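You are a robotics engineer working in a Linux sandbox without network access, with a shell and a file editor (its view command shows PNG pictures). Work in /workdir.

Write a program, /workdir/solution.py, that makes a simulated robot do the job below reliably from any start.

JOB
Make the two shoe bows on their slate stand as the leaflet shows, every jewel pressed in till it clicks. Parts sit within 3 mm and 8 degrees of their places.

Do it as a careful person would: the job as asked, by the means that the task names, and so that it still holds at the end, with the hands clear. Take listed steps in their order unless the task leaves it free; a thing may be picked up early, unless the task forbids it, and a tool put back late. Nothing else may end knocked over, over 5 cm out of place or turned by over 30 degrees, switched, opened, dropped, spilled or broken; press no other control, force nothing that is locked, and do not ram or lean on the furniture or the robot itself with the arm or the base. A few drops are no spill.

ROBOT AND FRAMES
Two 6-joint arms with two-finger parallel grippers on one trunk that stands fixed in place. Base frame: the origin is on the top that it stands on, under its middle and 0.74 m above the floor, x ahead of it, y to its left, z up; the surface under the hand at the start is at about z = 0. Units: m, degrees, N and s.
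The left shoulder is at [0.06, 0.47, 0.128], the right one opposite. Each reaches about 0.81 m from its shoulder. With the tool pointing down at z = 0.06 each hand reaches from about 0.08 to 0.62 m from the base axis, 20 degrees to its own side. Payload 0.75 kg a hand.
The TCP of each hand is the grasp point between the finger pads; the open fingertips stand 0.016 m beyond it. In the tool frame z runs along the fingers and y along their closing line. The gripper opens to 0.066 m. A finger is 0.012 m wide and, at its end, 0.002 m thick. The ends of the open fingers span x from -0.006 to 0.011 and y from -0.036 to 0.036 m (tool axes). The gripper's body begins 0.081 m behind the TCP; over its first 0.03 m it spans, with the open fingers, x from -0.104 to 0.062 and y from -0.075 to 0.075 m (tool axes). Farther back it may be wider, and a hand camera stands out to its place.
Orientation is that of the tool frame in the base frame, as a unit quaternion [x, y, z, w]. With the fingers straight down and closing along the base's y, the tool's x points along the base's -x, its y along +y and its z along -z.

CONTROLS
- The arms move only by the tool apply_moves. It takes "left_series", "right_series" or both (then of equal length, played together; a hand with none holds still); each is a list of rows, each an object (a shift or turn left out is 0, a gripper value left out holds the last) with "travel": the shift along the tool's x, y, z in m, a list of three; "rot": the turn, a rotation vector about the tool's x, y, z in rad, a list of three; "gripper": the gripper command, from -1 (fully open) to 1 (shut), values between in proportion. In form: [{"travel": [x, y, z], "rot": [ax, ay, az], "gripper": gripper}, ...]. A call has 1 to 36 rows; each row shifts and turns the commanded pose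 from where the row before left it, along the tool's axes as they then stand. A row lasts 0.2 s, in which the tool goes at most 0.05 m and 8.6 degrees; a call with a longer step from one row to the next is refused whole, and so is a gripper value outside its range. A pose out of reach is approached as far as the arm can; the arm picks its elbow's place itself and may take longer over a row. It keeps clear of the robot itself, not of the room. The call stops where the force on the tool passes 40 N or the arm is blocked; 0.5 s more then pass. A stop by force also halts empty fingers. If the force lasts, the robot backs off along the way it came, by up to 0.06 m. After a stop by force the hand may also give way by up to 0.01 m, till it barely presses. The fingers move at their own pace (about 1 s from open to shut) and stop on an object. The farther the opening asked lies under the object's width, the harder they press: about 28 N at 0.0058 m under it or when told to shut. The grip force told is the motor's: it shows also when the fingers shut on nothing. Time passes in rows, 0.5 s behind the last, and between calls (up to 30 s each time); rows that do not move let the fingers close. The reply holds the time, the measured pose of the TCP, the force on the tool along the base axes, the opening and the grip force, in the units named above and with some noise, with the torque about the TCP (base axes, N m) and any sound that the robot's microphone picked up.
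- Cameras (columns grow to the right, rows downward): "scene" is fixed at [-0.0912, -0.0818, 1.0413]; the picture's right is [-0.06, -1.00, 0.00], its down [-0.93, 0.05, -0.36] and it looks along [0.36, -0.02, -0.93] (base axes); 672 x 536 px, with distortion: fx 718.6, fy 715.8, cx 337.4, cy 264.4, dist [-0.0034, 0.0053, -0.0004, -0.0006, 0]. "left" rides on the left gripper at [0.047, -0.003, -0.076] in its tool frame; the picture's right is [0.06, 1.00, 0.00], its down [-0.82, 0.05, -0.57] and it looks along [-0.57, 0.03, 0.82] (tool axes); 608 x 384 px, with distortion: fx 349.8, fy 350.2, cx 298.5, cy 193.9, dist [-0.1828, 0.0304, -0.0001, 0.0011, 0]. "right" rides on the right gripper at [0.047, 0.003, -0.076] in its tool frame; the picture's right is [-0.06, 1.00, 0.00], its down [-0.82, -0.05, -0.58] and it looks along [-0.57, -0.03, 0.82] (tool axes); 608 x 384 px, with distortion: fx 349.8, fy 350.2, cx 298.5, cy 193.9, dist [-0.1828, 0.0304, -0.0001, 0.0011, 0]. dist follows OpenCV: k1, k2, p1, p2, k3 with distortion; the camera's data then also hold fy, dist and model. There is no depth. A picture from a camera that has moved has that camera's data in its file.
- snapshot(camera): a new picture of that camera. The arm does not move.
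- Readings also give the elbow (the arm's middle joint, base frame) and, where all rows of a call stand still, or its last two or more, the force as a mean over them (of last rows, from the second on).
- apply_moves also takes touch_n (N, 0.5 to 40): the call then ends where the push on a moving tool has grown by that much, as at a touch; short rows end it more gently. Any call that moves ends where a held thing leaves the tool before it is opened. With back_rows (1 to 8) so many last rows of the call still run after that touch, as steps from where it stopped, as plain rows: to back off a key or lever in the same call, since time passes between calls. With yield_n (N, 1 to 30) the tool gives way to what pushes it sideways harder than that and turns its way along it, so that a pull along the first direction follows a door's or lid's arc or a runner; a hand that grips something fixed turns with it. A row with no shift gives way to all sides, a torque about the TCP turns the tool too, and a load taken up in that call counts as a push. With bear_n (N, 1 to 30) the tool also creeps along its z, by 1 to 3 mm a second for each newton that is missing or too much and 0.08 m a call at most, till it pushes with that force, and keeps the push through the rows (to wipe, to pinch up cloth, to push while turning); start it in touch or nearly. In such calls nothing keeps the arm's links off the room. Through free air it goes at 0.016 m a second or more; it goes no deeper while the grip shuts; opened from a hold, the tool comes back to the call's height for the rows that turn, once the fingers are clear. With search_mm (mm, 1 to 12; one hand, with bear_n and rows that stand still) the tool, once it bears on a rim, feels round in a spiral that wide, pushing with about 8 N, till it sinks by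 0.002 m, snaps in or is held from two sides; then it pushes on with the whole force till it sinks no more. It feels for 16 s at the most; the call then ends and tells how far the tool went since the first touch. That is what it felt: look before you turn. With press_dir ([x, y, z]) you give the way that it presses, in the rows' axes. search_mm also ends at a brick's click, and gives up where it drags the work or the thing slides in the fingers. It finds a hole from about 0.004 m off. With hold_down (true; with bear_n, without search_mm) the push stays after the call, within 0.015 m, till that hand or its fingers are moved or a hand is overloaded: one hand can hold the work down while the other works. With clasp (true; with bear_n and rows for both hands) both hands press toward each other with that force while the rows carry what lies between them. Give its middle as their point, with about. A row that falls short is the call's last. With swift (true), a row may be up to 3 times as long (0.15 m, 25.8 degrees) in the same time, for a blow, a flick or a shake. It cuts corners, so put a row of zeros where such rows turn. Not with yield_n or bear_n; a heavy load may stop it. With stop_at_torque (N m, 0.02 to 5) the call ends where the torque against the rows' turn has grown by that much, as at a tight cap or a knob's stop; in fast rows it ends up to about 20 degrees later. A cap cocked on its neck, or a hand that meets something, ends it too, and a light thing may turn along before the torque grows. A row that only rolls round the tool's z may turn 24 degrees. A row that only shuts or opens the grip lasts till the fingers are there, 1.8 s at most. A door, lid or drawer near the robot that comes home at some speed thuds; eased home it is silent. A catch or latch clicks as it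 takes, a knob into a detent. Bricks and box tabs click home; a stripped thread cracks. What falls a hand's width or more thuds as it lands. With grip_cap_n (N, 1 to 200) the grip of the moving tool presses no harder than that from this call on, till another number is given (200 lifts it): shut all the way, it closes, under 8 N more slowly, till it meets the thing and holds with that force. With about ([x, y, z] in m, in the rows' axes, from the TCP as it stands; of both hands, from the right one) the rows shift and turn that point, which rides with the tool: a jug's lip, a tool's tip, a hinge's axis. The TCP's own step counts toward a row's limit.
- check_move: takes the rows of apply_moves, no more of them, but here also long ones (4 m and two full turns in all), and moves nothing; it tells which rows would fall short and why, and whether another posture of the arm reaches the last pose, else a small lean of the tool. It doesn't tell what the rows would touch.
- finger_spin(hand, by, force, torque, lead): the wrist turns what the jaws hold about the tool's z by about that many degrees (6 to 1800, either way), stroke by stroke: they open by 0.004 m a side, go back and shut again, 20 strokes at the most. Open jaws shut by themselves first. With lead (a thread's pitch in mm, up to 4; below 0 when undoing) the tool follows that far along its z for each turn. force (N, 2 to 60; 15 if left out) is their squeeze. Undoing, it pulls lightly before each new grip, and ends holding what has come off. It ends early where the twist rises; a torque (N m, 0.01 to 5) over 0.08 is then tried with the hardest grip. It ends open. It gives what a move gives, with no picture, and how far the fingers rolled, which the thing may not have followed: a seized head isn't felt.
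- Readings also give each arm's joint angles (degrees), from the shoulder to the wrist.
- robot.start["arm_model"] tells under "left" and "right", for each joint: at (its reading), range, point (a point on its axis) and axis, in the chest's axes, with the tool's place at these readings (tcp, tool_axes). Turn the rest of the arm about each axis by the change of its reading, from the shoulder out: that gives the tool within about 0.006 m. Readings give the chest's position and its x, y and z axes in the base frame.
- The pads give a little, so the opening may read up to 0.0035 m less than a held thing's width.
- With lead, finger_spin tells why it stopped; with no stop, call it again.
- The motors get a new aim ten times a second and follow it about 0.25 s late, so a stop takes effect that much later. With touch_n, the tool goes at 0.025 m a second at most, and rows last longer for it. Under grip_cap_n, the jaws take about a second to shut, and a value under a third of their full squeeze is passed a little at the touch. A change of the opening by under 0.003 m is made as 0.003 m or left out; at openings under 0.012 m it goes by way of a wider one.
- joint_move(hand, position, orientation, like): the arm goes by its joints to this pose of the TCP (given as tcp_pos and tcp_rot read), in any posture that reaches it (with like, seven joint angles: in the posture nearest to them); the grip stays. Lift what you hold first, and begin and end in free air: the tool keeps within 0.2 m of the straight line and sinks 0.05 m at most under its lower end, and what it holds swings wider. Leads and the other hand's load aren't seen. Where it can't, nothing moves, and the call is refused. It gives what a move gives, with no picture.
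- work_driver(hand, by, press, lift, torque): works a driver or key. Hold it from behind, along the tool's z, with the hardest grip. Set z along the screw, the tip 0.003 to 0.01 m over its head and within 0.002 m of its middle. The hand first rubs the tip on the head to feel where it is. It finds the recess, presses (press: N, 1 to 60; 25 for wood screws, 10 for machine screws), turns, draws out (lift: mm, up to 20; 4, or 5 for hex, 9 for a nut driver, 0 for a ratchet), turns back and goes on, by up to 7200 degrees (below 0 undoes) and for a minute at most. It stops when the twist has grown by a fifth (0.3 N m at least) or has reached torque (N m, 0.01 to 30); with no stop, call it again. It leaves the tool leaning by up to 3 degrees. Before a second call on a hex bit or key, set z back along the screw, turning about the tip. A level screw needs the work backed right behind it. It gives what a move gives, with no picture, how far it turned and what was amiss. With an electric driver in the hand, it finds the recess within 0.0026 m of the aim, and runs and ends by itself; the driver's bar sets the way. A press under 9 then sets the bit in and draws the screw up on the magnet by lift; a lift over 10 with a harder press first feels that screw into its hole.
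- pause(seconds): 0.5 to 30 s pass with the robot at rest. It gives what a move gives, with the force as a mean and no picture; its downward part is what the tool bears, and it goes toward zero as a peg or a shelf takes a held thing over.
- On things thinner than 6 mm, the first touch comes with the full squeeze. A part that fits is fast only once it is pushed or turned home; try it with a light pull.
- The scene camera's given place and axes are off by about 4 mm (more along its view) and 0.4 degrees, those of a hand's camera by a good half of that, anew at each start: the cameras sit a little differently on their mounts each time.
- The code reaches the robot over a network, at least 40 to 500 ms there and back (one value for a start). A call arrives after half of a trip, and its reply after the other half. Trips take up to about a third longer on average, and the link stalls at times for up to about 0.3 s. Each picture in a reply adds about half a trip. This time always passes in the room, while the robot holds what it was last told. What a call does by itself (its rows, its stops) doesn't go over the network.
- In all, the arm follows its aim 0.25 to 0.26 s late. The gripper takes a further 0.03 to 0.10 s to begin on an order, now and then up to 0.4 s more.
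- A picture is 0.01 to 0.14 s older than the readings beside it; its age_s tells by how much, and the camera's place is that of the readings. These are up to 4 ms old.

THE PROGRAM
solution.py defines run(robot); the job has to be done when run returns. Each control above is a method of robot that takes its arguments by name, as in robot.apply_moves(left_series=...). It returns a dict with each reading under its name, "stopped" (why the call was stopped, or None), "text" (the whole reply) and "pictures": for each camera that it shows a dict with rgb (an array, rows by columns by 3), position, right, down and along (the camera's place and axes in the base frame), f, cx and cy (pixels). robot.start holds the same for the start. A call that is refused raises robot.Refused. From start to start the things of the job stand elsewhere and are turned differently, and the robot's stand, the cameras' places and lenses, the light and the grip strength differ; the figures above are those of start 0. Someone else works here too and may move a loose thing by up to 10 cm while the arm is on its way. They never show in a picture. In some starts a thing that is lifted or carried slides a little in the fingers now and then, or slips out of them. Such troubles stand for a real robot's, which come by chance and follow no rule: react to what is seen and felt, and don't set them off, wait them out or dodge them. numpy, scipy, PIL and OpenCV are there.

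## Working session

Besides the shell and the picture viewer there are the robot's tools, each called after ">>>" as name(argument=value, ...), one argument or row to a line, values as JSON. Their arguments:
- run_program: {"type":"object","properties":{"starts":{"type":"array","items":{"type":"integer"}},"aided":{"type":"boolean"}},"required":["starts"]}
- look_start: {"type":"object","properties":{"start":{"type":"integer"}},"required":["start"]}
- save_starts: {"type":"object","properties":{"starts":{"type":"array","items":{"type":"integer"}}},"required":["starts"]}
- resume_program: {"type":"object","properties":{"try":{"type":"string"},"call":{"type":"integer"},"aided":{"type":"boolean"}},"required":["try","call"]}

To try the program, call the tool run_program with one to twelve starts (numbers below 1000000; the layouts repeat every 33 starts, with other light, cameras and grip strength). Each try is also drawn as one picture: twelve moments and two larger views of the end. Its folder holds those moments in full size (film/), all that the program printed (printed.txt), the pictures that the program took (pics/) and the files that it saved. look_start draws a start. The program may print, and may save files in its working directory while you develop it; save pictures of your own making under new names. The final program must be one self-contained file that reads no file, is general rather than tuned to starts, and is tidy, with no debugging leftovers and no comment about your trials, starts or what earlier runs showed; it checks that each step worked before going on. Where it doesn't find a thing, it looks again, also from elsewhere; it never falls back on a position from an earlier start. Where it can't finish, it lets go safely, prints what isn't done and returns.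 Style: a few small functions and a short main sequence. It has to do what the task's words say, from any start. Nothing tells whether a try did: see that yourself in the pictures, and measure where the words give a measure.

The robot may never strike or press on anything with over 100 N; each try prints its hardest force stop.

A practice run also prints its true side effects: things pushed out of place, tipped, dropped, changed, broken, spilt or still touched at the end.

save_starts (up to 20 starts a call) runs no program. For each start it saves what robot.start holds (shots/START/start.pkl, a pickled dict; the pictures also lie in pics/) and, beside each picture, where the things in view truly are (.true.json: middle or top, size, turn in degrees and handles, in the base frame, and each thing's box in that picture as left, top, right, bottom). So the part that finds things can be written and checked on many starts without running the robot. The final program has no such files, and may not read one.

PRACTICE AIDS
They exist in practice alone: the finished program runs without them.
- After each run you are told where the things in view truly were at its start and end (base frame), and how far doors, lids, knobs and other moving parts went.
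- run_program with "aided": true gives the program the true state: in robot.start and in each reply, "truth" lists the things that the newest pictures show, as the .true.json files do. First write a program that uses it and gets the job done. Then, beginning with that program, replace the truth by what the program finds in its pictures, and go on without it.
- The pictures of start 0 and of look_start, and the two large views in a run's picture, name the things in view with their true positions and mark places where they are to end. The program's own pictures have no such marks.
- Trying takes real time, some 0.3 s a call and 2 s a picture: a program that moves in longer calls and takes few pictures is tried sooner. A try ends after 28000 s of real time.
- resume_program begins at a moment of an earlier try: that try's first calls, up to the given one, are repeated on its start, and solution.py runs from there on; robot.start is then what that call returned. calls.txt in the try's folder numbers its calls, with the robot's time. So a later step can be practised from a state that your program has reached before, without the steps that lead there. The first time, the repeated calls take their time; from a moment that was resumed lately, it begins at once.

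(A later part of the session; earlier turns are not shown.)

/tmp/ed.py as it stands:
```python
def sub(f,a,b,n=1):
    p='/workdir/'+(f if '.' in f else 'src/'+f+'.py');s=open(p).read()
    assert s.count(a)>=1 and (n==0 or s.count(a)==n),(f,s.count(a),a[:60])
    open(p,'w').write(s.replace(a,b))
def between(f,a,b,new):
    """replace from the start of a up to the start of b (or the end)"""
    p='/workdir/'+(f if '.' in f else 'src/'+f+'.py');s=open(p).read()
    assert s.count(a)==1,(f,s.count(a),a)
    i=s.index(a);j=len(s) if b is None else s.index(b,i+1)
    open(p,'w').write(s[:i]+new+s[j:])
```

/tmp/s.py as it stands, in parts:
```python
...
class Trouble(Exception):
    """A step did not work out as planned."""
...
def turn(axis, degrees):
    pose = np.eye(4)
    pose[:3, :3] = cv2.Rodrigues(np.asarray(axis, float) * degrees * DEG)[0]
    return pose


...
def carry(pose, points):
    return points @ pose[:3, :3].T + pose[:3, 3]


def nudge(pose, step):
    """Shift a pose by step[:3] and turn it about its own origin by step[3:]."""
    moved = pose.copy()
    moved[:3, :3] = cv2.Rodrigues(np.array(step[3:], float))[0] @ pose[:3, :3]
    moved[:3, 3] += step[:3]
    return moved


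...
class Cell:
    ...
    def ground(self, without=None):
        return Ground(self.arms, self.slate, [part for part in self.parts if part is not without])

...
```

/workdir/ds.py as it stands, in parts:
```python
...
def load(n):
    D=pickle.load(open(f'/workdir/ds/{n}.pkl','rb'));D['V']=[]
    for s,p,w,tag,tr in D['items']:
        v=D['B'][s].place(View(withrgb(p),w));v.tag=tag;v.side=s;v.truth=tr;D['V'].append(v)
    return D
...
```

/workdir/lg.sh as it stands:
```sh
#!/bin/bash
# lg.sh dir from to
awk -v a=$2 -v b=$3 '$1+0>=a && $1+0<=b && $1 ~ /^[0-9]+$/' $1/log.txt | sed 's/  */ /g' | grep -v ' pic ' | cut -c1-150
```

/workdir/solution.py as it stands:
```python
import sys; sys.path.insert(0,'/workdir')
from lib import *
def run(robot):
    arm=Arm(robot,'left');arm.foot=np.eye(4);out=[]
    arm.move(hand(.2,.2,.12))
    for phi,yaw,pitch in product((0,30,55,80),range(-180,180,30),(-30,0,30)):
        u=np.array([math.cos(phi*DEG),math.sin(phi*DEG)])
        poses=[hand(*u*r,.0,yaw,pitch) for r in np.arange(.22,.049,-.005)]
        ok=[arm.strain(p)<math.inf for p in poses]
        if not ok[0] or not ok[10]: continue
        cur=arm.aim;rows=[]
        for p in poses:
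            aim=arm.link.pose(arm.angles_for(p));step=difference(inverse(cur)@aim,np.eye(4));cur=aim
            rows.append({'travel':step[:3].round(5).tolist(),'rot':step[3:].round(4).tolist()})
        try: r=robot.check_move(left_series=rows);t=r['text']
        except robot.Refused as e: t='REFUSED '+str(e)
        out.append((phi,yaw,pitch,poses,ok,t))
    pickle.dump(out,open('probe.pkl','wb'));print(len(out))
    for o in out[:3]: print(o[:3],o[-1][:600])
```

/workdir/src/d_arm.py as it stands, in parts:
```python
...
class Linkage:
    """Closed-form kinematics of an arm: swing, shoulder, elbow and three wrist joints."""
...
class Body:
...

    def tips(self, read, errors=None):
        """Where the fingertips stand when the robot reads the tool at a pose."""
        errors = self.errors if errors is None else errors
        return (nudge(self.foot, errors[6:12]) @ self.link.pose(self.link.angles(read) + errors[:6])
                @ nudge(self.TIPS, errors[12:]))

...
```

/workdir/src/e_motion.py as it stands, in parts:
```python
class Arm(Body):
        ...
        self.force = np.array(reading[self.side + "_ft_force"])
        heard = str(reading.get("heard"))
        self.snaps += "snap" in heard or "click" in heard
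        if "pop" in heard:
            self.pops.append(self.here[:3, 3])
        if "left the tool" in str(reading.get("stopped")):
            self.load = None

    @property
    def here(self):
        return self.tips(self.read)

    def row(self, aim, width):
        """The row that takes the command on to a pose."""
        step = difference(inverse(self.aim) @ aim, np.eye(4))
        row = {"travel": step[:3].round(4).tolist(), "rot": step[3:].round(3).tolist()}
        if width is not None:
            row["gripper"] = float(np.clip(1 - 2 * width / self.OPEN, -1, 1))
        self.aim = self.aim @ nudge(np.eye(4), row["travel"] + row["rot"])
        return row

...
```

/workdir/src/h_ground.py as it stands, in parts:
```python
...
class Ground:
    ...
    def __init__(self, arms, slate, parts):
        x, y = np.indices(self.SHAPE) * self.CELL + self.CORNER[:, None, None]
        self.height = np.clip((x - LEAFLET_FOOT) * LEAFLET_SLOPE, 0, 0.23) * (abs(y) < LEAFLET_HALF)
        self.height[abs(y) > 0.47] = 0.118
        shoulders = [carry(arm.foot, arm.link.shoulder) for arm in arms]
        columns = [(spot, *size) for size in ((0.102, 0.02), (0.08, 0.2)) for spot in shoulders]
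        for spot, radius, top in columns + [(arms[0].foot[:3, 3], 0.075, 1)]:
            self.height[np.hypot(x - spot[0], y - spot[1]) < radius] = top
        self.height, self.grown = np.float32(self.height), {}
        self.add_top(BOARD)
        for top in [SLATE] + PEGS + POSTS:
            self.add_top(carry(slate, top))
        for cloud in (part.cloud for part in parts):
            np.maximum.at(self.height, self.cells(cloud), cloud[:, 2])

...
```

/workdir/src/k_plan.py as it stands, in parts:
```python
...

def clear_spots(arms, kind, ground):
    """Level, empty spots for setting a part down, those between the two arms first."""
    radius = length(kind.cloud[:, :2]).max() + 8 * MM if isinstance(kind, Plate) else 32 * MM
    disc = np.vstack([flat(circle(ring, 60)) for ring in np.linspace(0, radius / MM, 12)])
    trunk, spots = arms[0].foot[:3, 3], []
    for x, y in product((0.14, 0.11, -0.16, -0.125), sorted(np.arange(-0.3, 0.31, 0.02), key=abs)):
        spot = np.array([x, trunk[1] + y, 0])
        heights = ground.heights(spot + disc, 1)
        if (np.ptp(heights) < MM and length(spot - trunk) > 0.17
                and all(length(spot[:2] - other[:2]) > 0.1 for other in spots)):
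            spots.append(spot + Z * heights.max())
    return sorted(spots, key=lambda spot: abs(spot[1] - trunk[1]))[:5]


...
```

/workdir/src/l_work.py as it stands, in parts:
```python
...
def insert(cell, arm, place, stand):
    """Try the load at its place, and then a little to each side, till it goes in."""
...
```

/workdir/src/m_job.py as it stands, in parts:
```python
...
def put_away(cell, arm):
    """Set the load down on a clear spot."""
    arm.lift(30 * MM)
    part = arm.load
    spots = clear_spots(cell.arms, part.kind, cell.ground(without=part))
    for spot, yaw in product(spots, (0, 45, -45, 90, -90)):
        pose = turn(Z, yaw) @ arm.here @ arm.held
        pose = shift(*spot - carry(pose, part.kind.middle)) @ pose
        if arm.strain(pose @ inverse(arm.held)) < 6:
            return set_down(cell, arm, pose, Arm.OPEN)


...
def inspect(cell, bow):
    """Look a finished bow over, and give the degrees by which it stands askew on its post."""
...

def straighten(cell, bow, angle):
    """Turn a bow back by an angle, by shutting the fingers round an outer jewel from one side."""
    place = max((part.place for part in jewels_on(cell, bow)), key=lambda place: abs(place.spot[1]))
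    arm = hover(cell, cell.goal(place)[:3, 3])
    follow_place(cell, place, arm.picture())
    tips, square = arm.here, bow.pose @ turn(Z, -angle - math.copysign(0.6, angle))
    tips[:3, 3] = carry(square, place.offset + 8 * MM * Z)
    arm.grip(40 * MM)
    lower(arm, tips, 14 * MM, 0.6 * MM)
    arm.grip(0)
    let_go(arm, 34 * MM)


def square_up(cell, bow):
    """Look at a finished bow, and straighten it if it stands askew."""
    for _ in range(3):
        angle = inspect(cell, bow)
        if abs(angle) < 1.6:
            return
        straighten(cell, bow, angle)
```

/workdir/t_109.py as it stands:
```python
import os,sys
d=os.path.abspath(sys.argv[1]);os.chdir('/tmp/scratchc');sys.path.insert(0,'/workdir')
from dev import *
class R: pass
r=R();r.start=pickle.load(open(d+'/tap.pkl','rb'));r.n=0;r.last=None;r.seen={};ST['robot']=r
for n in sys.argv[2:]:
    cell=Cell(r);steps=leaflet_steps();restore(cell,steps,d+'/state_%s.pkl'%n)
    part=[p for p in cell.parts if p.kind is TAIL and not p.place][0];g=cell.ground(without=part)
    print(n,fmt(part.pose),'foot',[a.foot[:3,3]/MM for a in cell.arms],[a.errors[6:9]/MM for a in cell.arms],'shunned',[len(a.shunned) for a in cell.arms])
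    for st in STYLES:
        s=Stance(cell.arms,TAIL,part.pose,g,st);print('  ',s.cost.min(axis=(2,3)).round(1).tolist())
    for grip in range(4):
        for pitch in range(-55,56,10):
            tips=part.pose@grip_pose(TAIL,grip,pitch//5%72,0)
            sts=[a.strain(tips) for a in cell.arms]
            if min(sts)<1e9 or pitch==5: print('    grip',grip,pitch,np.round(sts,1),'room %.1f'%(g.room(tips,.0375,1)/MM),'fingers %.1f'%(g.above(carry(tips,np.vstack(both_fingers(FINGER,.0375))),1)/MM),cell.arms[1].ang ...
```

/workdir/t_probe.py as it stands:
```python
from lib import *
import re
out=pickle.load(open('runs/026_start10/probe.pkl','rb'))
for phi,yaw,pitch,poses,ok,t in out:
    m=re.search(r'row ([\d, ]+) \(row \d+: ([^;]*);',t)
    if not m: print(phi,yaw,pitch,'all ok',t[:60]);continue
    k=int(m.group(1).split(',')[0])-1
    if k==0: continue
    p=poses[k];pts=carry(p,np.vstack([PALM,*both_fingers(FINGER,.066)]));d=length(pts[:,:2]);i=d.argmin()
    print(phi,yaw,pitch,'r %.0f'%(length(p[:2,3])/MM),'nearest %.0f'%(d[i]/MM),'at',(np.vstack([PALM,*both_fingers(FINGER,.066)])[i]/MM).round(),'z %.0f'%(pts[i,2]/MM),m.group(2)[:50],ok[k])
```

```bash
cd /workdir && cat dev.py main_dev.py && cat build.sh && cat lib.py
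```

```text
"""Development harness: logging wrappers round the final code."""
import lib,functools,traceback,pickle,os,time
from lib import *
from tap import Tap
out=open('log.txt','w',1);ST={'robot':None,'o':None,'cell':None}
def P(*a): print('%3d'%ST['robot'].n,*a,file=out)
def fmt(pose): return '[%.1f %.1f %.1f y%.1f t%.1f]'%(*pose[:3,3]/MM,heading(pose[:,0]),tilt(pose))
def truth(spot,word=''):
    T=ST['robot'].last or []
    for t in T+list(getattr(ST['robot'],'seen',{}).values()):
        if 'slate' in t['name'] and ST['o'] is None: ST['o']=np.array([*t['centre'][:2],0])
    T=[t for t in T if word in t['name']]
    if not T or ST['o'] is None: return ''
    t=min(T,key=lambda t:length(t['centre']-ST['o']-spot))
    return 'T%s y%d t%d'%(np.rint((t['centre']-ST['o'])/MM).astype(int),t['yaw'],t['tilt'])
WORD={TAIL:'tail',RED:'glitter',BLUE:'glitter',KNOT:'knot',GREEN:'round',YELLOW:'round'}
def tr(part): return truth(part.middle,WORD[part.kind])
def wrap(owner,name,after=None,before=None):
    fn=getattr(owner,name)
    @functools.wraps(fn)
    def w(*a,**k):
        t=time.process_time()
        if before: before(*a,**k)
        r=fn(*a,**k);ST['dt']=time.process_time()-t
        if after: after(r,*a,**k)
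        return r
    setattr(owner,name,w)
def keep(key): 
    def f(r,*a,**k): ST[key]=r if r is not None else a[0]
    return f
wrap(lib.Fit,'__init__',keep('fit'));wrap(lib,'polish',keep('pol'))
def q(part): return 'sh%.2f/%d'%(ST['fit'].share,ST['fit'].matched) if isinstance(part.kind,Plate) else 'sc%.2f'%ST['pol'][0]
for nm in ('follow_plate','follow_jewel'): wrap(lib,nm,lambda r,part,*a:P('    follow',part.kind.name,r if isinstance(part.kind,Plate) else r>.6,q(part),'d',difference(part.pose,ST['was'])/U,fmt(part.pose),tr(part)),lambda part,*a:ST.update(was=part.pose))
wrap(lib,'follow_place',lambda r,cell,place,view:P('    place',fmt(cell.goal(place)),'' if place.carrier else 'sh%.2f/%d'%(ST['fit'].share,ST['fit'].matched),'MISS',((cell.active.load.pose[:3,3]-cell.goal(place)[:3,3])/MM) if cell.active.load else ''))
wrap(lib.Arm,'swoop',lambda r,arm,goal,*a,**k:P('      swoop',difference(arm.here,goal)/U,'el%.0f'%arm.link.angles(arm.read)[2]))
wrap(lib.Arm,'sink',lambda r,arm,d,**k:P('      sink %.1f'%(d/MM),arm.here[:3,3]/MM,'F',arm.force))
wrap(lib.Arm,'grip',lambda r,arm,w:P('      grip %.1f -> %.1f'%(w/MM,arm.width/MM),arm.here[:3,3]/MM,'F',arm.force))
wrap(lib.Arm,'picture',lambda r,arm:ST.update(pics=ST.get('pics',0)+1) or P('      pic',ST['pics']))
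wrap(lib,'next_move',lambda m,cell,part,goal:P('MOVE',part.kind.name,fmt(part.pose),m.arm.side,'final' if m.final else 'stage',fmt(m.end),'lean %.0f -> %.0f'%(180-tilt(part.pose@turn(Z,m.start)@m.grip),180-tilt(m.end@m.grip)),'grip',m.grip[:3,3]/MM,'%.1fs'%ST['dt']))
wrap(lib.Cell,'way',lambda r,cell,arm,goal,g:arm.load and P('  carry at %.0f'%(min(e[2,3] for e in r)/MM),'max %.0f'%(max(e[2,3] for e in r)/MM)))
wrap(lib,'pick',lambda r,cell,part,m:P('  picked; tips in part',inverse(m.arm.held)[:3,3]/MM))
def tb(cell,place):
    T=[t for t in ST['robot'].last or [] if 'slate' in t['name']]
    return (truth(place.carrier.spot,'glitter') if place.carrier else '')+(' slate %s y%d'%(((np.array(T[0]['centre'])-ST['o'])[:2]/MM).round(),T[0]['yaw']) if T and ST['o'] is not None else '')
def after_snap(r,cell,arm,place):
    P('  snap_in',r,'snaps',arm.snaps,'entered %.1f'%(entered(cell,arm,place)/MM))
    if r and arm.snaps and ST.get('bias'):
        h=arm.held;eye,crown=(arm.here@arm.mount)[:3,3],carry(arm.here@h,13*MM*Z)
        arm.held=inverse(arm.here)@shift(*(eye-crown)/(eye-crown)[2]*(entered(cell,arm,place)-place.entry))@arm.here@h
        try:
            v=look_at_work(cell,arm,place);P('  BIAS',place.kind.name,level(v.tips)[:3,:3].T@(arm.load.pose[:3,3]-cell.goal(place)[:3,3])/MM,tr(arm.load),tb(cell,place))
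        except Trouble: pass
wrap(lib,'thread',lambda r,c,a,p:P('  thread',r,'entered %.1f'%(entered(c,a,p)/MM)));wrap(lib,'snap_in',after_snap);wrap(lib,'press_from_above',lambda r,a,p:P('  TOPPRESS',a.snaps))
wrap(lib.Arm,'press',lambda r,a,*k:P('     press',k[0],'peak',ST['peak'],'->',a.here[:3,3]/MM,a.force,'snaps',a.snaps),lambda *a:ST.update(peak=np.zeros(3)))
wrap(lib.Arm,'note',lambda r,a,x:ST.update(peak=max(ST.get('peak',Z*0),a.force,key=lambda f:f[2])))
wrap(lib.Arm,'touch',lambda r,a,d:P('     touch: moved',(a.here-ST['t0'])[:3,3]/MM,a.force),lambda a,d:ST.update(t0=a.here))
wrap(lib.Arm,'lift',lambda r,a,d:P('     lift: moved',(a.here-ST['t0'])[:3,3]/MM),lambda a,d:ST.update(t0=a.here))
wrap(lib,'rest_on_top',before=lambda c,a,p:P('     REST dz %.1f'%(entered(c,a,p)/MM)))
wrap(lib,'follow_crown',lambda r,part,v:P('    crown',r,'d',level(v.tips)[:3,:3].T@(part.pose-ST['was'])[:3,3]/MM,fmt(part.pose),tr(part)),lambda part,*a:ST.update(was=part.pose))
wrap(lib,'follow_post',lambda r,c,b,v:P('    post',r,b.post/MM,'sh%.2f'%ST['fit'].share))
wrap(lib,'inspect',lambda r,c,b:P('ANGLE',b.kind.name,'%.1f'%r,tr(b)))
wrap(lib.Cell,'find_slate',lambda r,c,v:P('SLATE',fmt(c.slate)))
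wrap(lib,'seat',lambda r,cell,arm,place,m:P('DONE',place.kind.name,tr(cell.part_at(place)),tb(cell,place)) or dump(cell))
wrap(lib,'find_jewel',lambda r,kinds,views,spot,g,tipped:tipped and P('   tipped?',spot/MM,'%.2f'%r[0],r[1].kind.name,fmt(r[1].pose),tr(r[1])))
wrap(lib.Cell,'take_stock',lambda r,cell,v:P('STOCK %.0fs'%ST['dt'],'missing',[k.name for k in cell.missing()],*['\n      %s %s'%(p.kind.name,fmt(p.pose)) for p in cell.parts if not p.place]) or dump(cell))
wrap(lib.Body,'learn',lambda r,*a:r or P('learn failed'))
wrap(lib.Trouble,'__init__',lambda r,s,*a:P('TROUBLE',*a))
def dump(cell):
    S=dict(n=ST['robot'].n,o=ST['o'],slate=cell.slate,active=cell.arms.index(cell.active),arms=[{k:v for k,v in a.__dict__.items() if k not in('robot','link','load','sightings','paper')} for a in cell.arms],
      parts=[(KINDS.index(p.kind),p.pose,p.post,None if not p.place else tuple(p.place.spot)+(KINDS.index(p.kind),)) for p in cell.parts])
    pickle.dump(S,open('state_%d.pkl'%S['n'],'wb'))
def restore(cell,steps,file):
    S=pickle.load(open(file,'rb'));cell.slate=S['slate'];cell.active=cell.arms[S['active']];ST['o']=S['o']
    for a,d in zip(cell.arms,S['arms']): a.__dict__.update(d);a.taught=True
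    for k,pose,post,pl in S['parts']:
        p=Part(KINDS[k],pose);p.post=post;cell.parts.append(p)
        if pl: p.place=[x for s in steps for x in s if x.kind is p.kind and length(x.spot-pl[:3])<1e-3][0];p.place.clicked=True
SF=open('samples.pkl','wb')
def vrec(v): return dict(pic=v.number,pose=v.pose,tips=v.tips,tint=v.tint,width=v.width,free=np.packbits(v.free>0),meta=v.meta)
def sample(tag,part,view,*a):
    pickle.dump(dict(tag=tag,n=ST['robot'].n,view=vrec(view),kind=KINDS.index(part.kind),guess=part.pose,args=a,truth=ST['robot'].last,o=ST['o'],caller=sys._getframe(4 if tag=='follow' else 3).f_code.co_name),SF);SF.flush()
for nm in ('follow_plate','follow_jewel'): wrap(lib,nm,before=lambda part,view,*a:sample('follow',part,view,*a))
wrap(lib,'follow_crown',before=lambda part,view:sample('crown',part,view))
def psample(cell,place,view):
    pickle.dump(dict(tag='place',n=ST['robot'].n,view=vrec(view),kind=KINDS.index(place.kind),guess=cell.goal(place),slate=cell.slate,spot=place.spot,carrier=bool(place.carrier),parts=[(KINDS.index(p.kind),p.pose) for p in cell.parts],load=cell.active.load.pose if cell.active.load else None,truth=ST['robot'].last,o=ST['o'],caller='place'),SF);SF.flush()
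wrap(lib,'follow_place',before=psample)
def numbered(r,v,picture,width): v.meta={k:x for k,x in picture.items() if k!='rgb'};v.number=ST.get('pics',0)+1
wrap(lib.View,'__init__',numbered)
wrap(lib,'confirm',lambda r,cell,arm,part,place:P('  confirm',r,tr(part)) or r and dump(cell))
wrap(lib,'hover',lambda r,cell,spot:P('HOVER',r.side,fmt(r.here)))
wrap(lib,'find_plate',lambda r,kind,*a:r and P('   plate',kind.name,fmt(r.pose),tr(r)))
wrap(lib,'strange_spots',lambda r,*a:P('   strange',*[(s/MM).round().astype(int) for s in r]))
wrap(lib.Arm,'note',lambda r,a,x:x.get('heard') and x['heard']!='snap' and P('HEARD',x['heard']))
def stock_dump(cell,views):
    dump(cell);pickle.dump(dict(views=[vrec(v) for v in views],truth=list(ST['robot'].seen.values()),drop=ST.get('drop')),open('views_%d.pkl'%ST['robot'].n,'wb'))
    os.rename('state_%d.pkl'%ST['robot'].n,'before_%d.pkl'%ST['robot'].n)
wrap(lib.Cell,'take_stock',before=stock_dump)
wrap(lib.Cell,'survey',before=lambda *a:ST['robot'].seen.clear())
def help_find(r,cell,views):
    """practice only: where the search failed, say so and try the true spot"""
    truth(Z)
    if not ST.get('help') or ST['o'] is None: return
    for t in list(ST['robot'].seen.values()):
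        spot=t['centre']-ST['o']
        if ('round' in t['name'] or 'knot' in t['name']) and cell.missing() and not any(length(p.middle-spot)<.008 for p in cell.parts):
            P('MISSED',t['name'],spot/MM,t['tilt']);cell.find_tipped(views,[spot]);dump(cell)
wrap(lib.Cell,'take_stock',help_find)
def inject(chance,kinds,most=99,seed=None):
    """practice only: drop the load at a random moment"""
    rng=np.random.default_rng(seed);send=lib.Arm.send;ST['left']=most
    def arm_it(r,cell,part,m):
        ST['fuse']=None
        if part.kind in kinds and ST['left']>0 and rng.random()<chance: ST['fuse']=int(rng.integers(5,55))
    wrap(lib,'pick',arm_it)
    def faulty(arm,aims,width=None,**k):
        if not arm.load or ST.get('fuse') is None or width is not None: return send(arm,aims,width,**k)
        if len(aims)<=ST['fuse']:
            ST['fuse']-=len(aims)+2;ST['fuse']=max(ST['fuse'],0);return send(arm,aims,width,**k)
        n,ST['fuse']=ST['fuse'],None;ST['left']-=1
        if n: send(arm,aims[:n],give=.2)
        part,arm.load=arm.load,None
        send(arm,aims[n:n+3],min(arm.width+.014,.066),give=.2);ST['drop']=KINDS.index(part.kind)
        P('DROP',part.kind.name,'hand',fmt(arm.here));raise Trouble('dropped on purpose')
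    lib.Arm.send=faulty
def harness(main):
    def run(robot):
        ST['robot']=robot=Tap(robot);t=time.time()
        try: main(robot)
        except Exception: P('CRASH',traceback.format_exc())
        P('END real %.0fs cpu %.0fs'%(time.time()-t,time.process_time()))
    return run
import sys; sys.path.insert(0,'/workdir')
from dev import *
run=harness(lib.run)
#!/bin/bash
# concatenates src into one file
python3 - "$1" <<'P'
import glob,sys
head=open('/workdir/src/head.txt').read()
open(sys.argv[1] or '/workdir/solution.py','w').write(head+'\n\n\n'.join(open(f).read().strip('\n') for f in sorted(glob.glob('/workdir/src/[a-z]_*.py')))+'\n')
P
import glob,pickle,os,sys,time,json
for _f in sorted(glob.glob('/workdir/src/[a-z]_*.py')): exec(compile(open(_f).read(),_f,'exec'))
np.set_printoptions(suppress=True,precision=2,linewidth=200)
U=np.r_[[MM]*3,[DEG]*3]
def start_of(s): return pickle.load(open(f'/workdir/shots/{s}/start.pkl','rb'))
```

```bash
cd /workdir && python3 t_probe.py > /tmp/probe.txt; grep -o "nearest [0-9]*" /tmp/probe.txt | awk '{print $2}' | sort -n | tail -30 | tr '\n' ' '; echo; ./lg.sh runs/025_start106 35 56; sed -i 's/(arms\[0\].foot\[:3, 3\], 0.075, 1)/(arms[0].foot[:3, 3], 0.052, 1)/' src/h_ground.py; mkdir -p /tmp/scratchc; python3 t_109.py runs/025_start109 77 145 213 | grep -v "^    grip"
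```

```text
25 25 25 27 28 28 29 29 29 29 29 29 30 30 31 32 32 32 33 33 34 34 35 36 38 39 39 41 42 46 
 42 SLATE [0.1 0.0 0.0 y0.0 t0.0]
 42 plate tail [-0.9 -241.9 10.1 y76.1 t0.3] T[ 22 -247 15] y76 t0
 42 plate tail [-20.2 309.9 10.1 y-95.7 t0.6] T[-43 312 15] y-95 t0
 42 plate red bow [197.4 -282.9 9.6 y146.0 t0.4] T[ 197 -283 16] y146 t0
 42 plate blue bow [81.8 283.9 10.2 y151.0 t1.6] T[ 82 284 16] y-29 t0
 42 strange
 42 tipped? [ 234. -214. 10.62] -3.19 knot jewel [243.6 -200.4 16.0 y-113.9 t154.1] T[223 -91 11] y1 t129
 42 tipped? [232. -8. 11.16] -2.63 knot jewel [237.0 -13.8 15.4 y178.3 t140.0] T[187 5 18] y-90 t0
 42 tipped? [234. 216. 10.62] -0.39 knot jewel [233.8 220.6 20.3 y104.5 t142.5] T[187 5 18] y-90 t0
 42 tipped? [230. 126. 11.72] 0.50 knot jewel [228.7 123.2 18.9 y-51.6 t129.9] T[187 5 18] y-90 t0
 42 tipped? [ 230. -156. 11.72] 0.54 knot jewel [229.5 -161.9 17.9 y-139.8 t130.0] T[223 -91 11] y1 t129
 42 tipped? [ 216. -116. 15.21] 0.54 knot jewel [207.6 -121.4 18.2 y174.2 t141.2] T[223 -91 11] y1 t129
 42 tipped? [-148. 474. 15.07] -35.97 knot jewel [-160.8 479.2 16.0 y-45.3 t180.0] T[187 5 18] y-90 t0
 42 tipped? [-64. 318. 17.] 0.27 knot jewel [-75.9 316.6 21.6 y-74.5 t90.0] T[187 5 18] y-90 t0
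 42 tipped? [-48. 352. 17.] 0.09 knot jewel [-58.7 357.0 36.0 y89.7 t180.0] T[187 5 18] y-90 t0
 42 tipped? [ 38. -254. 17.] 0.15 knot jewel [40.7 -249.9 36.9 y5.5 t90.0] T[223 -91 11] y1 t129
 42 tipped? [-126. -350. 15.78] 0.57 knot jewel [-120.7 -357.2 16.9 y-90.0 t90.0] T[223 -91 11] y1 t129
 42 tipped? [-152. -468. 15.36] -3.63 knot jewel [-155.6 -465.5 12.5 y-47.1 t105.0] T[223 -91 11] y1 t129
 42 tipped? [-140. -454. 15.23] 1.09 knot jewel [-139.6 -447.3 18.4 y-126.6 t105.0] T[223 -91 11] y1 t129
 49 TROUBLE the right arm fell short
 50 grip 66.0 -> 65.8 [ -98.59 -411.29 48.61] F [ 0.8 -0.1 -2.9]
 51 lift: moved [ 4.12 0.14 38.09]
77 [-185.5 180.8 0.4 y-153.8 t0.5] foot [array([-281.28,   89.11,    0.  ]), array([-281.28,   89.11,    0.  ])] [array([-0.67, -9.14,  0.83]), array([ 7.51, -6.81,  2.11])] shunned [0, 0]
   [[inf, inf, inf, inf], [inf, 4.8, 2.8, inf]]
   [[inf, inf, inf, inf], [inf, 4.8, 2.8, inf]]
   [[inf, inf, inf, inf], [7.9, 4.5, 2.7, inf]]
   [[inf, inf, inf, inf], [7.6, 5.0, 3.2, 15.5]]
145 [-184.7 180.1 4.8 y-153.7 t4.3] foot [array([-281.28,   89.11,    0.  ]), array([-281.28,   89.11,    0.  ])] [array([-0.67, -9.14,  0.83]), array([ 7.51, -6.81,  2.11])] shunned [0, 0]
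   [[inf, inf, inf, inf], [7.9, 4.1, 3.6, inf]]
   [[inf, inf, inf, inf], [7.9, 4.1, 3.6, inf]]
   [[inf, inf, inf, inf], [6.9, 3.4, 3.5, inf]]
   [[inf, inf, inf, inf], [6.4, 4.4, 4.5, inf]]
213 [-185.2 180.3 1.2 y-153.9 t0.5] foot [array([-281.28,   89.11,    0.  ]), array([-281.28,   89.11,    0.  ])] [array([-0.67, -9.14,  0.83]), array([ 7.51, -6.81,  2.11])] shunned [0, 0]
   [[inf, inf, inf, inf], [inf, 4.8, 2.8, inf]]
   [[inf, inf, inf, inf], [inf, 4.8, 2.8, inf]]
   [[inf, inf, inf, inf], [7.6, 4.0, 2.2, inf]]
   [[inf, inf, inf, inf], [7.1, 5.0, 3.2, 15.1]]
```

```bash
cd /workdir && grep -n "fell short" runs/02[1-3]_*/log.txt | head; grep -n "short" runs/02[1-5]_*/calls.txt | head -20
```

```text
(no output)
```

```bash
cd /workdir && cat > t_trunk.py <<'E'
import glob
from lib import *
for d in sorted(glob.glob('runs/02[45]_*')):
    f=sorted(glob.glob(d+'/state_*.pkl'),key=lambda s:int(s.split('_')[-1][:-4]))[0]
    S=pickle.load(open(f,'rb'));st=pickle.load(open(d+'/tap.pkl','rb'))
    o=S['o']
    sl=[t for t in st['truth'] if 'slate' in t['name']]
    sh=[];pr=[]
    for a,side in zip(S['arms'],('right','left')):
        link=Linkage(st['arm_model'][side],st['chest position'])
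        sh.append(carry(nudge(a['foot'],a['errors'][6:12]),link.shoulder));pr.append(carry(a['foot'],link.shoulder))
    yaw=sl[0]['yaw'] if sl else None
    print(d[-9:],'o',o[:2]/MM,'yaw',yaw,'prior trunk',(S['arms'][0]['foot'][:2,3]+o[:2])/MM,'learnt',(np.mean(sh,0)[:2]+o[:2])/MM,'sh',(sh[0][:2]+o[:2])/MM,(sh[1][:2]+o[:2])/MM,link.shoulder/MM)
E
python3 t_trunk.py
```

```text
4_start27 o [283.  20.] yaw None prior trunk [ 6.24 31.75] learnt [59.73 -0.13] sh [  60.31 -469.37] [ 59.14 469.12] [ 59.9 470.  128.1]
4_start33 o [283. -80.] yaw -90.0 prior trunk [-3.59 31.03] learnt [53.65 -2.44] sh [  51.57 -471.06] [ 55.74 466.19] [ 59.9 470.  127.8]
4_start34 o [283. -30.] yaw -90.0 prior trunk [-4.65 -3.55] learnt [62.65  1.53] sh [  65.25 -471.14] [ 60.05 474.2 ] [ 60.1 469.9 128. ]
4_start42 o [283.  20.] yaw -90.0 prior trunk [ 6.29 10.74] learnt [59.55  0.11] sh [  63.61 -469.13] [ 55.48 469.35] [ 60.1 470.1 128. ]
4_start45 o [283. -80.] yaw -90.0 prior trunk [-1.35  4.5 ] learnt [59.55 -0.85] sh [  61.23 -471.  ] [ 57.86 469.31] [ 60.1 470.  127.9]
4_start54 o [283. -80.] yaw -90.0 prior trunk [-0.96  6.88] learnt [58.47 -0.59] sh [  61.52 -471.33] [ 55.42 470.15] [ 60.2 470.  128. ]
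4_start57 o [283. -80.] yaw -90.0 prior trunk [ 4.55 10.8 ] learnt [67.09  0.92] sh [  60.1  -469.77] [ 74.08 471.61] [ 59.9 470.1 128.3]
4_start58 o [283. -80.] yaw -90.0 prior trunk [ 5.37 20.28] learnt [59.85  0.02] sh [  54.54 -469.6 ] [ 65.17 469.65] [ 59.7 470.  128.2]
4_start62 o [283. -80.] yaw -90.0 prior trunk [ 7.41 -9.58] learnt [62.84  0.07] sh [  63.68 -469.42] [ 62.01 469.55] [ 59.8 470.1 127.9]
4_start63 o [ 283. -130.] yaw -90.0 prior trunk [14.79 -7.86] learnt [58.74  1.75] sh [  60.22 -467.64] [ 57.25 471.15] [ 60. 470. 128.]
4_start64 o [283.  20.] yaw -90.0 prior trunk [ 9.51 10.55] learnt [56.53  0.59] sh [  57.38 -469.41] [ 55.67 470.59] [ 60.1 469.9 127.9]
4_start65 o [ 283. -130.] yaw None prior trunk [-18.76   3.75] learnt [59.74 -1.86] sh [  62.61 -473.36] [ 56.87 469.65] [ 60.  469.9 128.1]
_start101 o [ 283. -180.] yaw -90.0 prior trunk [-8.22 -3.19] learnt [59.25 -0.13] sh [  56.88 -470.96] [ 61.61 470.7 ] [ 59.9 470.1 128. ]
_start102 o [283. -80.] yaw -90.0 prior trunk [-10.31   9.31] learnt [62.31 -0.72] sh [  62.34 -472.17] [ 62.28 470.74] [ 59.9 470.2 128.2]
_start103 o [283. -80.] yaw -90.0 prior trunk [-3.5  -8.34] learnt [63.89 -1.29] sh [  62.98 -472.06] [ 64.81 469.49] [ 60.1 470.  128. ]
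_start104 o [ 283. -180.] yaw -90.0 prior trunk [-0.39  8.53] learnt [58.94 -1.52] sh [  59.   -470.02] [ 58.88 466.98] [ 59.9 469.8 127.8]
_start105 o [283.  20.] yaw -90.0 prior trunk [-5.52 22.91] learnt [58.97  0.48] sh [  54.48 -471.05] [ 63.45 472.02] [ 60.  470.  127.9]
_start106 o [283. -80.] yaw -90.0 prior trunk [-17.41   8.75] learnt [57.7  -1.34] sh [  60.77 -473.15] [ 54.63 470.48] [ 59.9 469.9 128. ]
_start107 o [283. -30.] yaw -90.0 prior trunk [0.32 5.1 ] learnt [61.25 -0.67] sh [  58.21 -471.43] [ 64.29 470.09] [ 59.9 470.1 128. ]
_start109 o [283. -80.] yaw -90.0 prior trunk [1.72 9.11] learnt [60.42  1.61] sh [  59.64 -470.45] [ 61.19 473.67] [ 60.  469.9 127.8]
_start110 o [283. -80.] yaw -90.0 prior trunk [-4.8   3.54] learnt [58.69 -1.08] sh [  60.19 -471.37] [ 57.18 469.21] [ 59.9 470.  128. ]
_start112 o [ 283. -180.] yaw -90.0 prior trunk [ 0.41 -3.93] learnt [63.57 -1.66] sh [  62.3  -470.44] [ 64.84 467.13] [ 60.  470.  128.1]
_start113 o [283. -80.] yaw -90.0 prior trunk [-15.57   0.18] learnt [62.65 -2.6 ] sh [  69.24 -474.71] [ 56.06 469.52] [ 60.1 470.2 128.1]
_start114 o [283. -80.] yaw -90.0 prior trunk [-7.09  7.44] learnt [56.66  0.42] sh [  58.48 -470.46] [ 54.84 471.31] [ 59.9 470.2 128. ]
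```

```bash
cd /workdir && cat > /tmp/e1.py <<'E'
import sys; sys.path.insert(0,'/workdir')
from ed import *
sub('src/d_arm.py','''    def tips(self, read, errors=None):''','''    @property
    def shoulder(self):
        return carry(nudge(self.foot, self.errors[6:12]), self.link.shoulder)

    def tips(self, read, errors=None):''')
sub('src/h_ground.py','''        shoulders = [carry(arm.foot, arm.link.shoulder) for arm in arms]
        columns = [(spot, *size) for size in ((0.102, 0.02), (0.08, 0.2)) for spot in shoulders]
        for spot, radius, top in columns + [(arms[0].foot[:3, 3], 0.052, 1)]:
''','''        self.trunk = np.mean([arm.shoulder - arm.link.shoulder for arm in arms], axis=0)
        columns = [(arm.shoulder, *size) for size in ((0.102, 0.02), (0.08, 0.2)) for arm in arms]
        for spot, radius, top in columns + [(self.trunk, 0.05, 1)]:
''')
sub('src/k_plan.py','''    trunk, spots = arms[0].foot[:3, 3], []
''','''    trunk, spots = ground.trunk, []
''')
sub('src/k_plan.py','def clear_spots(arms, kind, ground):','def clear_spots(kind, ground):')
sub('src/k_plan.py','clear_spots(arms, kind, ground)','clear_spots(kind, ground)')
sub('src/m_job.py','clear_spots(cell.arms, part.kind,','clear_spots(part.kind,')
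E
cat ed.py; python3 /tmp/e1.py; grep -n "clear_spots\|\.foot" src/*.py dev.py; python3 t_109.py runs/025_start109 77 | grep -v "^    grip"
```

```text
def sub(f,a,b,n=1):
    p='/workdir/'+(f if '.' in f else 'src/'+f+'.py');s=open(p).read()
    assert s.count(a)>=1 and (n==0 or s.count(a)==n),(f,s.count(a),a[:60])
    open(p,'w').write(s.replace(a,b))
def between(f,a,b,new):
    """replace from the start of a up to the start of b (or the end)"""
    p='/workdir/'+(f if '.' in f else 'src/'+f+'.py');s=open(p).read()
    assert s.count(a)==1,(f,s.count(a),a)
    i=s.index(a);j=len(s) if b is None else s.index(b,i+1)
    open(p,'w').write(s[:i]+new+s[j:])
src/d_arm.py:80:        self.foot = shift(-0.28, 0.08)
src/d_arm.py:114:        return carry(nudge(self.foot, self.errors[6:12]), self.link.shoulder)
src/d_arm.py:119:        return (nudge(self.foot, errors[6:12]) @ self.link.pose(self.link.angles(read) + errors[:6])
src/d_arm.py:124:        pose = (inverse(nudge(self.foot, self.errors[6:12])) @ tips
src/j_cell.py:37:        return self.arms[int(spot[1] > self.arms[0].foot[1, 3])]
src/j_cell.py:40:        self.travel(arm, arm.foot @ hand(0.25, 0.4 * arm.sign, 0.2), self.ground())
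src/j_cell.py:99:                    each.foot = centre @ each.foot
src/k_plan.py:63:def clear_spots(kind, ground):
src/k_plan.py:93:    ends, spots = [final], clear_spots(kind, ground)
src/m_job.py:51:    spots = clear_spots(part.kind, cell.ground(without=part))
77 [-185.5 180.8 0.4 y-153.8 t0.5] foot [array([-281.28,   89.11,    0.  ]), array([-281.28,   89.11,    0.  ])] [array([-0.67, -9.14,  0.83]), array([ 7.51, -6.81,  2.11])] shunned [0, 0]
   [[2.1, 2.0, inf, 3.9], [1.0, 1.4, 1.8, inf]]
   [[2.1, 2.0, inf, 3.9], [1.0, 1.4, 1.8, inf]]
   [[1.6, 1.4, inf, 3.4], [0.5, 0.9, 1.3, inf]]
   [[2.6, 2.4, inf, 4.4], [1.2, 2.3, 2.3, 15.5]]
```

```bash
cd /workdir && for d in runs/02[345]_*; do echo "$d: $(grep ANGLE $d/log.txt | sed 's/  */ /g; s/T\[[^]]*\]//; s/ bow//; s/ANGLE //' | tr '\n' '|')"; done
```

```text
runs/023_start18: 589 blue 0.4  y-90 t0|591 red 1.7  y92 t0|
runs/023_start19: 490 blue -3.2  y87 t0|501 blue 1.9  y92 t0|511 blue 0.8  y91 t0|514 red 0.5  y90 t0|
runs/023_start22: 591 blue -3.4  y-93 t0|601 blue 2.0  y-88 t0|611 blue 1.4  y-88 t0|614 red -0.3  y90 t0|
runs/023_start23: 497 blue -0.7  y90 t0|500 red 0.3  y90 t0|
runs/023_start26: 591 blue -0.8  y90 t0|594 red 0.4  y-90 t0|
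runs/023_start27: 
runs/023_start28: 558 blue 1.0  y91 t0|560 red -5.1  y-95 t0|572 red -0.2  y-90 t0|
runs/023_start7: 527 blue -2.4  y-92 t0|539 blue 2.5  y-87 t0|549 blue 1.9  y-88 t0|560 red 2.9  y-87 t0|573 red -0.6  y-90 t0|
runs/024_start27: 503 blue -0.3  y-90 t0|506 red 1.3  y91 t0|
runs/024_start33: 514 blue 1.1  y-89 t0|516 red 0.6  y-89 t0|
runs/024_start34: 534 blue -2.9  y-93 t0|547 blue 0.9  y-89 t0|550 red -0.7  y-91 t0|
runs/024_start42: 489 blue -0.6  y-91 t0|492 red 0.8  y91 t0|
runs/024_start45: 452 blue -0.8  y90 t0|454 red -0.8  y90 t0|
runs/024_start54: 503 blue 0.9  y91 t0|505 red -0.9  y-91 t0|
runs/024_start57: 561 blue -2.1  y88 t0|572 blue 1.6  y92 t0|582 blue 1.0  y91 t0|584 red 0.8  y-89 t0|
runs/024_start58: 500 blue -0.0  y-90 t0|502 red 3.5  y94 t0|517 red -0.2  y90 t0|
runs/024_start62: 567 blue -1.1  y89 t0|570 red 0.8  y91 t0|
runs/024_start63: 487 blue 0.7  y-89 t0|489 red -0.4  y90 t0|
runs/024_start64: 556 blue -1.2  y-91 t0|559 red 0.9  y-89 t0|
runs/024_start65: 432 blue -0.9  y89 t0|434 red 1.7  y-88 t0|447 red -0.5  y-90 t0|
runs/025_start101: 617 blue 0.3  y-89 t0|619 red 0.3  y-89 t0|
runs/025_start102: 950 blue -1.7  y-92 t0|960 blue 2.1  y-88 t0|971 blue 1.0  y-89 t0|973 red -0.5  y90 t0|
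runs/025_start103: 641 blue -1.2  y89 t0|644 red 0.7  y-89 t0|
runs/025_start104: 656 blue -2.8  y87 t0|666 blue 0.8  y91 t0|668 red -0.2  y-89 t0|
runs/025_start105: 807 blue 2.8  y93 t0|819 blue 0.2  y91 t0|822 red 1.3  y-89 t0|
runs/025_start106: 836 blue -0.6  y-91 t0|838 red -0.3  y-90 t0|
runs/025_start107: 1005 blue -2.5  y-92 t0|1016 blue 2.1  y-88 t0|1027 blue 0.3  y-89 t0|1030 red -0.1  y-90 t0|
runs/025_start109: 879 blue 0.4  y91 t0|881 red -0.1  y91 t0|
runs/025_start110: 785 blue -3.5  y87 t0|796 blue 2.1  y92 t0|806 blue 2.0  y92 t0|816 red -3.9  y-93 t0|830 red -0.4  y-90 t0|
runs/025_start112: 764 blue -1.4  y-90 t0|766 red -1.1  y90 t0|
runs/025_start113: 803 blue -0.1  y-90 t0|806 red 2.4  y-88 t0|816 red 1.1  y-89 t0|
runs/025_start114: 714 blue -1.4  y-91 t0|716 red 0.0  y-90 t0|
```

```bash
cd /workdir && cat > /tmp/e2.py <<'E'
import sys; sys.path.insert(0,'/workdir')
from ed import *
sub('m_job','''def straighten(cell, bow, angle):
    """Turn a bow back by an angle, by shutting the fingers round an outer jewel from one side."""''','''def swivel(cell, bow, angle):
    """Turn a bow on its post, by shutting the fingers round an outer jewel from one side."""''')
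sub('m_job','bow.pose @ turn(Z, -angle - math.copysign(0.6, angle))','bow.pose @ turn(Z, angle)')
between('m_job','def square_up',None,'''def square_up(cell, bow):
    """Look at a finished bow, and straighten it if it stands askew."""
    aim, angle = 0, inspect(cell, bow)
    for _ in range(3):
        if abs(angle) > 1.6:
            swivel(cell, bow, aim - angle)
            angle = inspect(cell, bow)
            aim = np.clip(aim - angle, -2, 2)
    if abs(angle) > 2.8:
        raise Trouble(f"the {bow.kind.name} stands askew")
''')
E
python3 /tmp/e2.py; ./lg.sh runs/025_start101 176 193; echo; ./lg.sh runs/025_start102 552 568; echo; ./lg.sh runs/025_start112 196 214
```

```text
178 press 24 peak [-0.7 0.6 17.2] -> [ 17.92 -84.02 44.3 ] [-1.3 0.6 7.9] snaps 1
178 snap_in 1 snaps 1 entered 6.1
179 grip 43.0 -> 43.3 [ 18.12 -84.02 44.2 ] F [0.4 0.2 1.6]
180 lift: moved [-0.7 0.16 35.58]
181 grip 66.0 -> 65.9 [ 17.23 -83.32 80.38] F [ 0.7 0.2 -1.7]
181 DONE knot jewel T[ 18 -83 48] y90 t0 T[ 18 -83 37] y-90 t0 slate [0. 0.] y-90
181 MOVE knot jewel [124.5 11.2 10.0 y17.0 t0.0] right final [17.3 82.5 40.0 y90.0 t0.0] lean 0 -> 0 grip [0. 0. 3.5] 0.1s
182 swoop [-1.26 0.56 -0.22 -0.2 -0.04 -0.13] el75
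183 follow knot jewel True sc1.62 d [-0.17 0. 0. 0. 0. -2. ] [124.3 11.2 10.0 y15.0 t0.0] T[124 11 18] y-164 t0
184 grip 43.0 -> 42.9 [123.62 10.78 37.97] F [0.1 0.5 2.8]
185 swoop [ 1.31 -0.46 -1.23 -0.16 0.34 -0.27] el75
186 swoop [-1.5 1.07 0.5 0.12 0.03 0.55] el76
187 swoop [-0.64 -1.12 0.56 0.05 -0.21 -0.28] el76
188 sink 14.6 [125.41 11.03 15.35] F [1.4 1. 1.9]
189 grip 0.0 -> 0.0 [125.32 11.02 14.95] F [0.3 0.2 2.1]
190 grip 43.0 -> 42.6 [125.32 10.92 14.54] F [-0.3 1. 1.6]
191 lift: moved [-2.49 -1.79 31.05]
191 TROUBLE the fingers did not close squarely on the knot jewel
192 grip 52.6 -> 52.6 [123.53 9.55 47.79] F [ 3.1 2.6 -1. ]
193 lift: moved [ 1.51 3.21 44.79]

553 press 24 peak [-0.7 3.5 14.1] -> [ 18.52 106.46 46.56] [-2.6 4.6 10. ] snaps 1
553 snap_in 1 snaps 1 entered 2.8
554 grip 29.0 -> 29.5 [ 18.95 106.04 46.45] F [ 1. -1.6 0.2]
555 lift: moved [-0.56 2.37 28.53]
556 grip 66.0 -> 65.9 [ 18.23 108.04 75.69] F [-0.1 -0.4 -1.2]
556 DONE green jewel T[ 19 108 48] y-152 t0 T[19 82 37] y90 t0 slate [0. 0.] y-90
556 MOVE green jewel [70.4 -135.6 16.9 y27.2 t90.0] right stage [140.4 -12.1 10.2 y105.0 t15.0] lean 29 -> 50 grip [-1.81 0. 6.35] 4.7s
558 swoop [-1.47 0.63 -0.23 0.63 0.54 0.2 ] el75
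559 follow green jewel True sc0.93 d [ 0.17 -0.17 0. 0. 0. 0. ] [70.5 -135.7 16.9 y-152.8 t90.0] T[ 67 -129 17] y26 t90
560 grip 21.0 -> 20.9 [ 67.14 -129.34 47.57] F [0.9 1. 1.3]
561 swoop [-0.27 -0.08 0.45 -0.22 -0.12 0.03] el76
562 sink 20.1 [ 67.93 -129.63 21.75] F [-0.4 1.5 6.5]
563 sink 1.9 [ 68.04 -129.58 21.67] F [-2.1 0.8 10.7]
564 grip 0.0 -> 0.0 [ 68.32 -127.47 21.85] F [1.2 2.1 8.1]
565 grip 21.0 -> 20.9 [ 70.64 -129.7 19.95] F [2. 1.6 4.9]
566 lift: moved [-2.29 -1.48 29.09]
566 TROUBLE the fingers did not close squarely on the green jewel
567 grip 30.9 -> 31.0 [ 68.02 -130.37 49.71] F [ 0.2 0.9 -2. ]
568 lift: moved [ 0.96 1.33 43.82]

202 SLATE [0.0 0.1 0.0 y0.0 t0.0]
202 follow red bow True sh0.88/266 d [-0.43 0.26 0.7 -0.09 -0.11 -0.15] [18.4 83.0 31.7 y-90.0 t0.1] T[19 83 37] y90 t0
202 follow red bow True sh0.69/211 d [ 0.28 0.19 1.17 0.31 0. -0.08] [18.9 82.7 32.2 y-90.1 t0.3] T[19 83 37] y90 t0
202 plate blue bow [14.7 -83.5 43.5 y90.0 t31.9] T[ 12 -83 48] y-90 t33
202 STOCK 4s missing [] 
202 MOVE blue bow [14.7 -83.5 43.5 y90.0 t31.9] right final [17.6 -82.9 31.0 y90.0 t0.0] lean 32 -> 0 grip [0. 0. 4.] 3.6s
204 swoop [ 1.24 -0.06 0.18 -0.33 -0.03 0.26] el127
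205 follow blue bow True sh0.86/184 d [ 0.07 0.49 -1.07 0.59 -0.36 0.42] [14.8 -83.0 42.4 y90.4 t32.3] T[ 12 -83 48] y-90 t33
206 grip 33.0 -> 33.0 [ 13.69 -83.38 71.34] F [0.6 1. 1.7]
207 swoop [-1.3 -0.62 0.18 0.24 -0.08 0.05] el129
208 swoop [ 1.19 0.82 -0.12 0.09 -0.07 0. ] el129
209 sink 13.9 [ 16.27 -81.91 52.09] F [-5.5 -2.1 14.4]
210 grip 0.0 -> 0.0 [ 14.15 -85.16 45.64] F [-0.5 -1.4 0.8]
211 grip 33.0 -> 33.0 [ 15.24 -84.55 46.02] F [0.3 0.8 0.5]
212 lift: moved [-1.65 0.27 37.52]
212 TROUBLE the fingers did not close squarely on the blue bow
213 grip 43.0 -> 43.0 [ 13.94 -84.18 84.16] F [ 0.8 1.4 -2.2]
214 lift: moved [-1.51 1.7 40.9 ]
```

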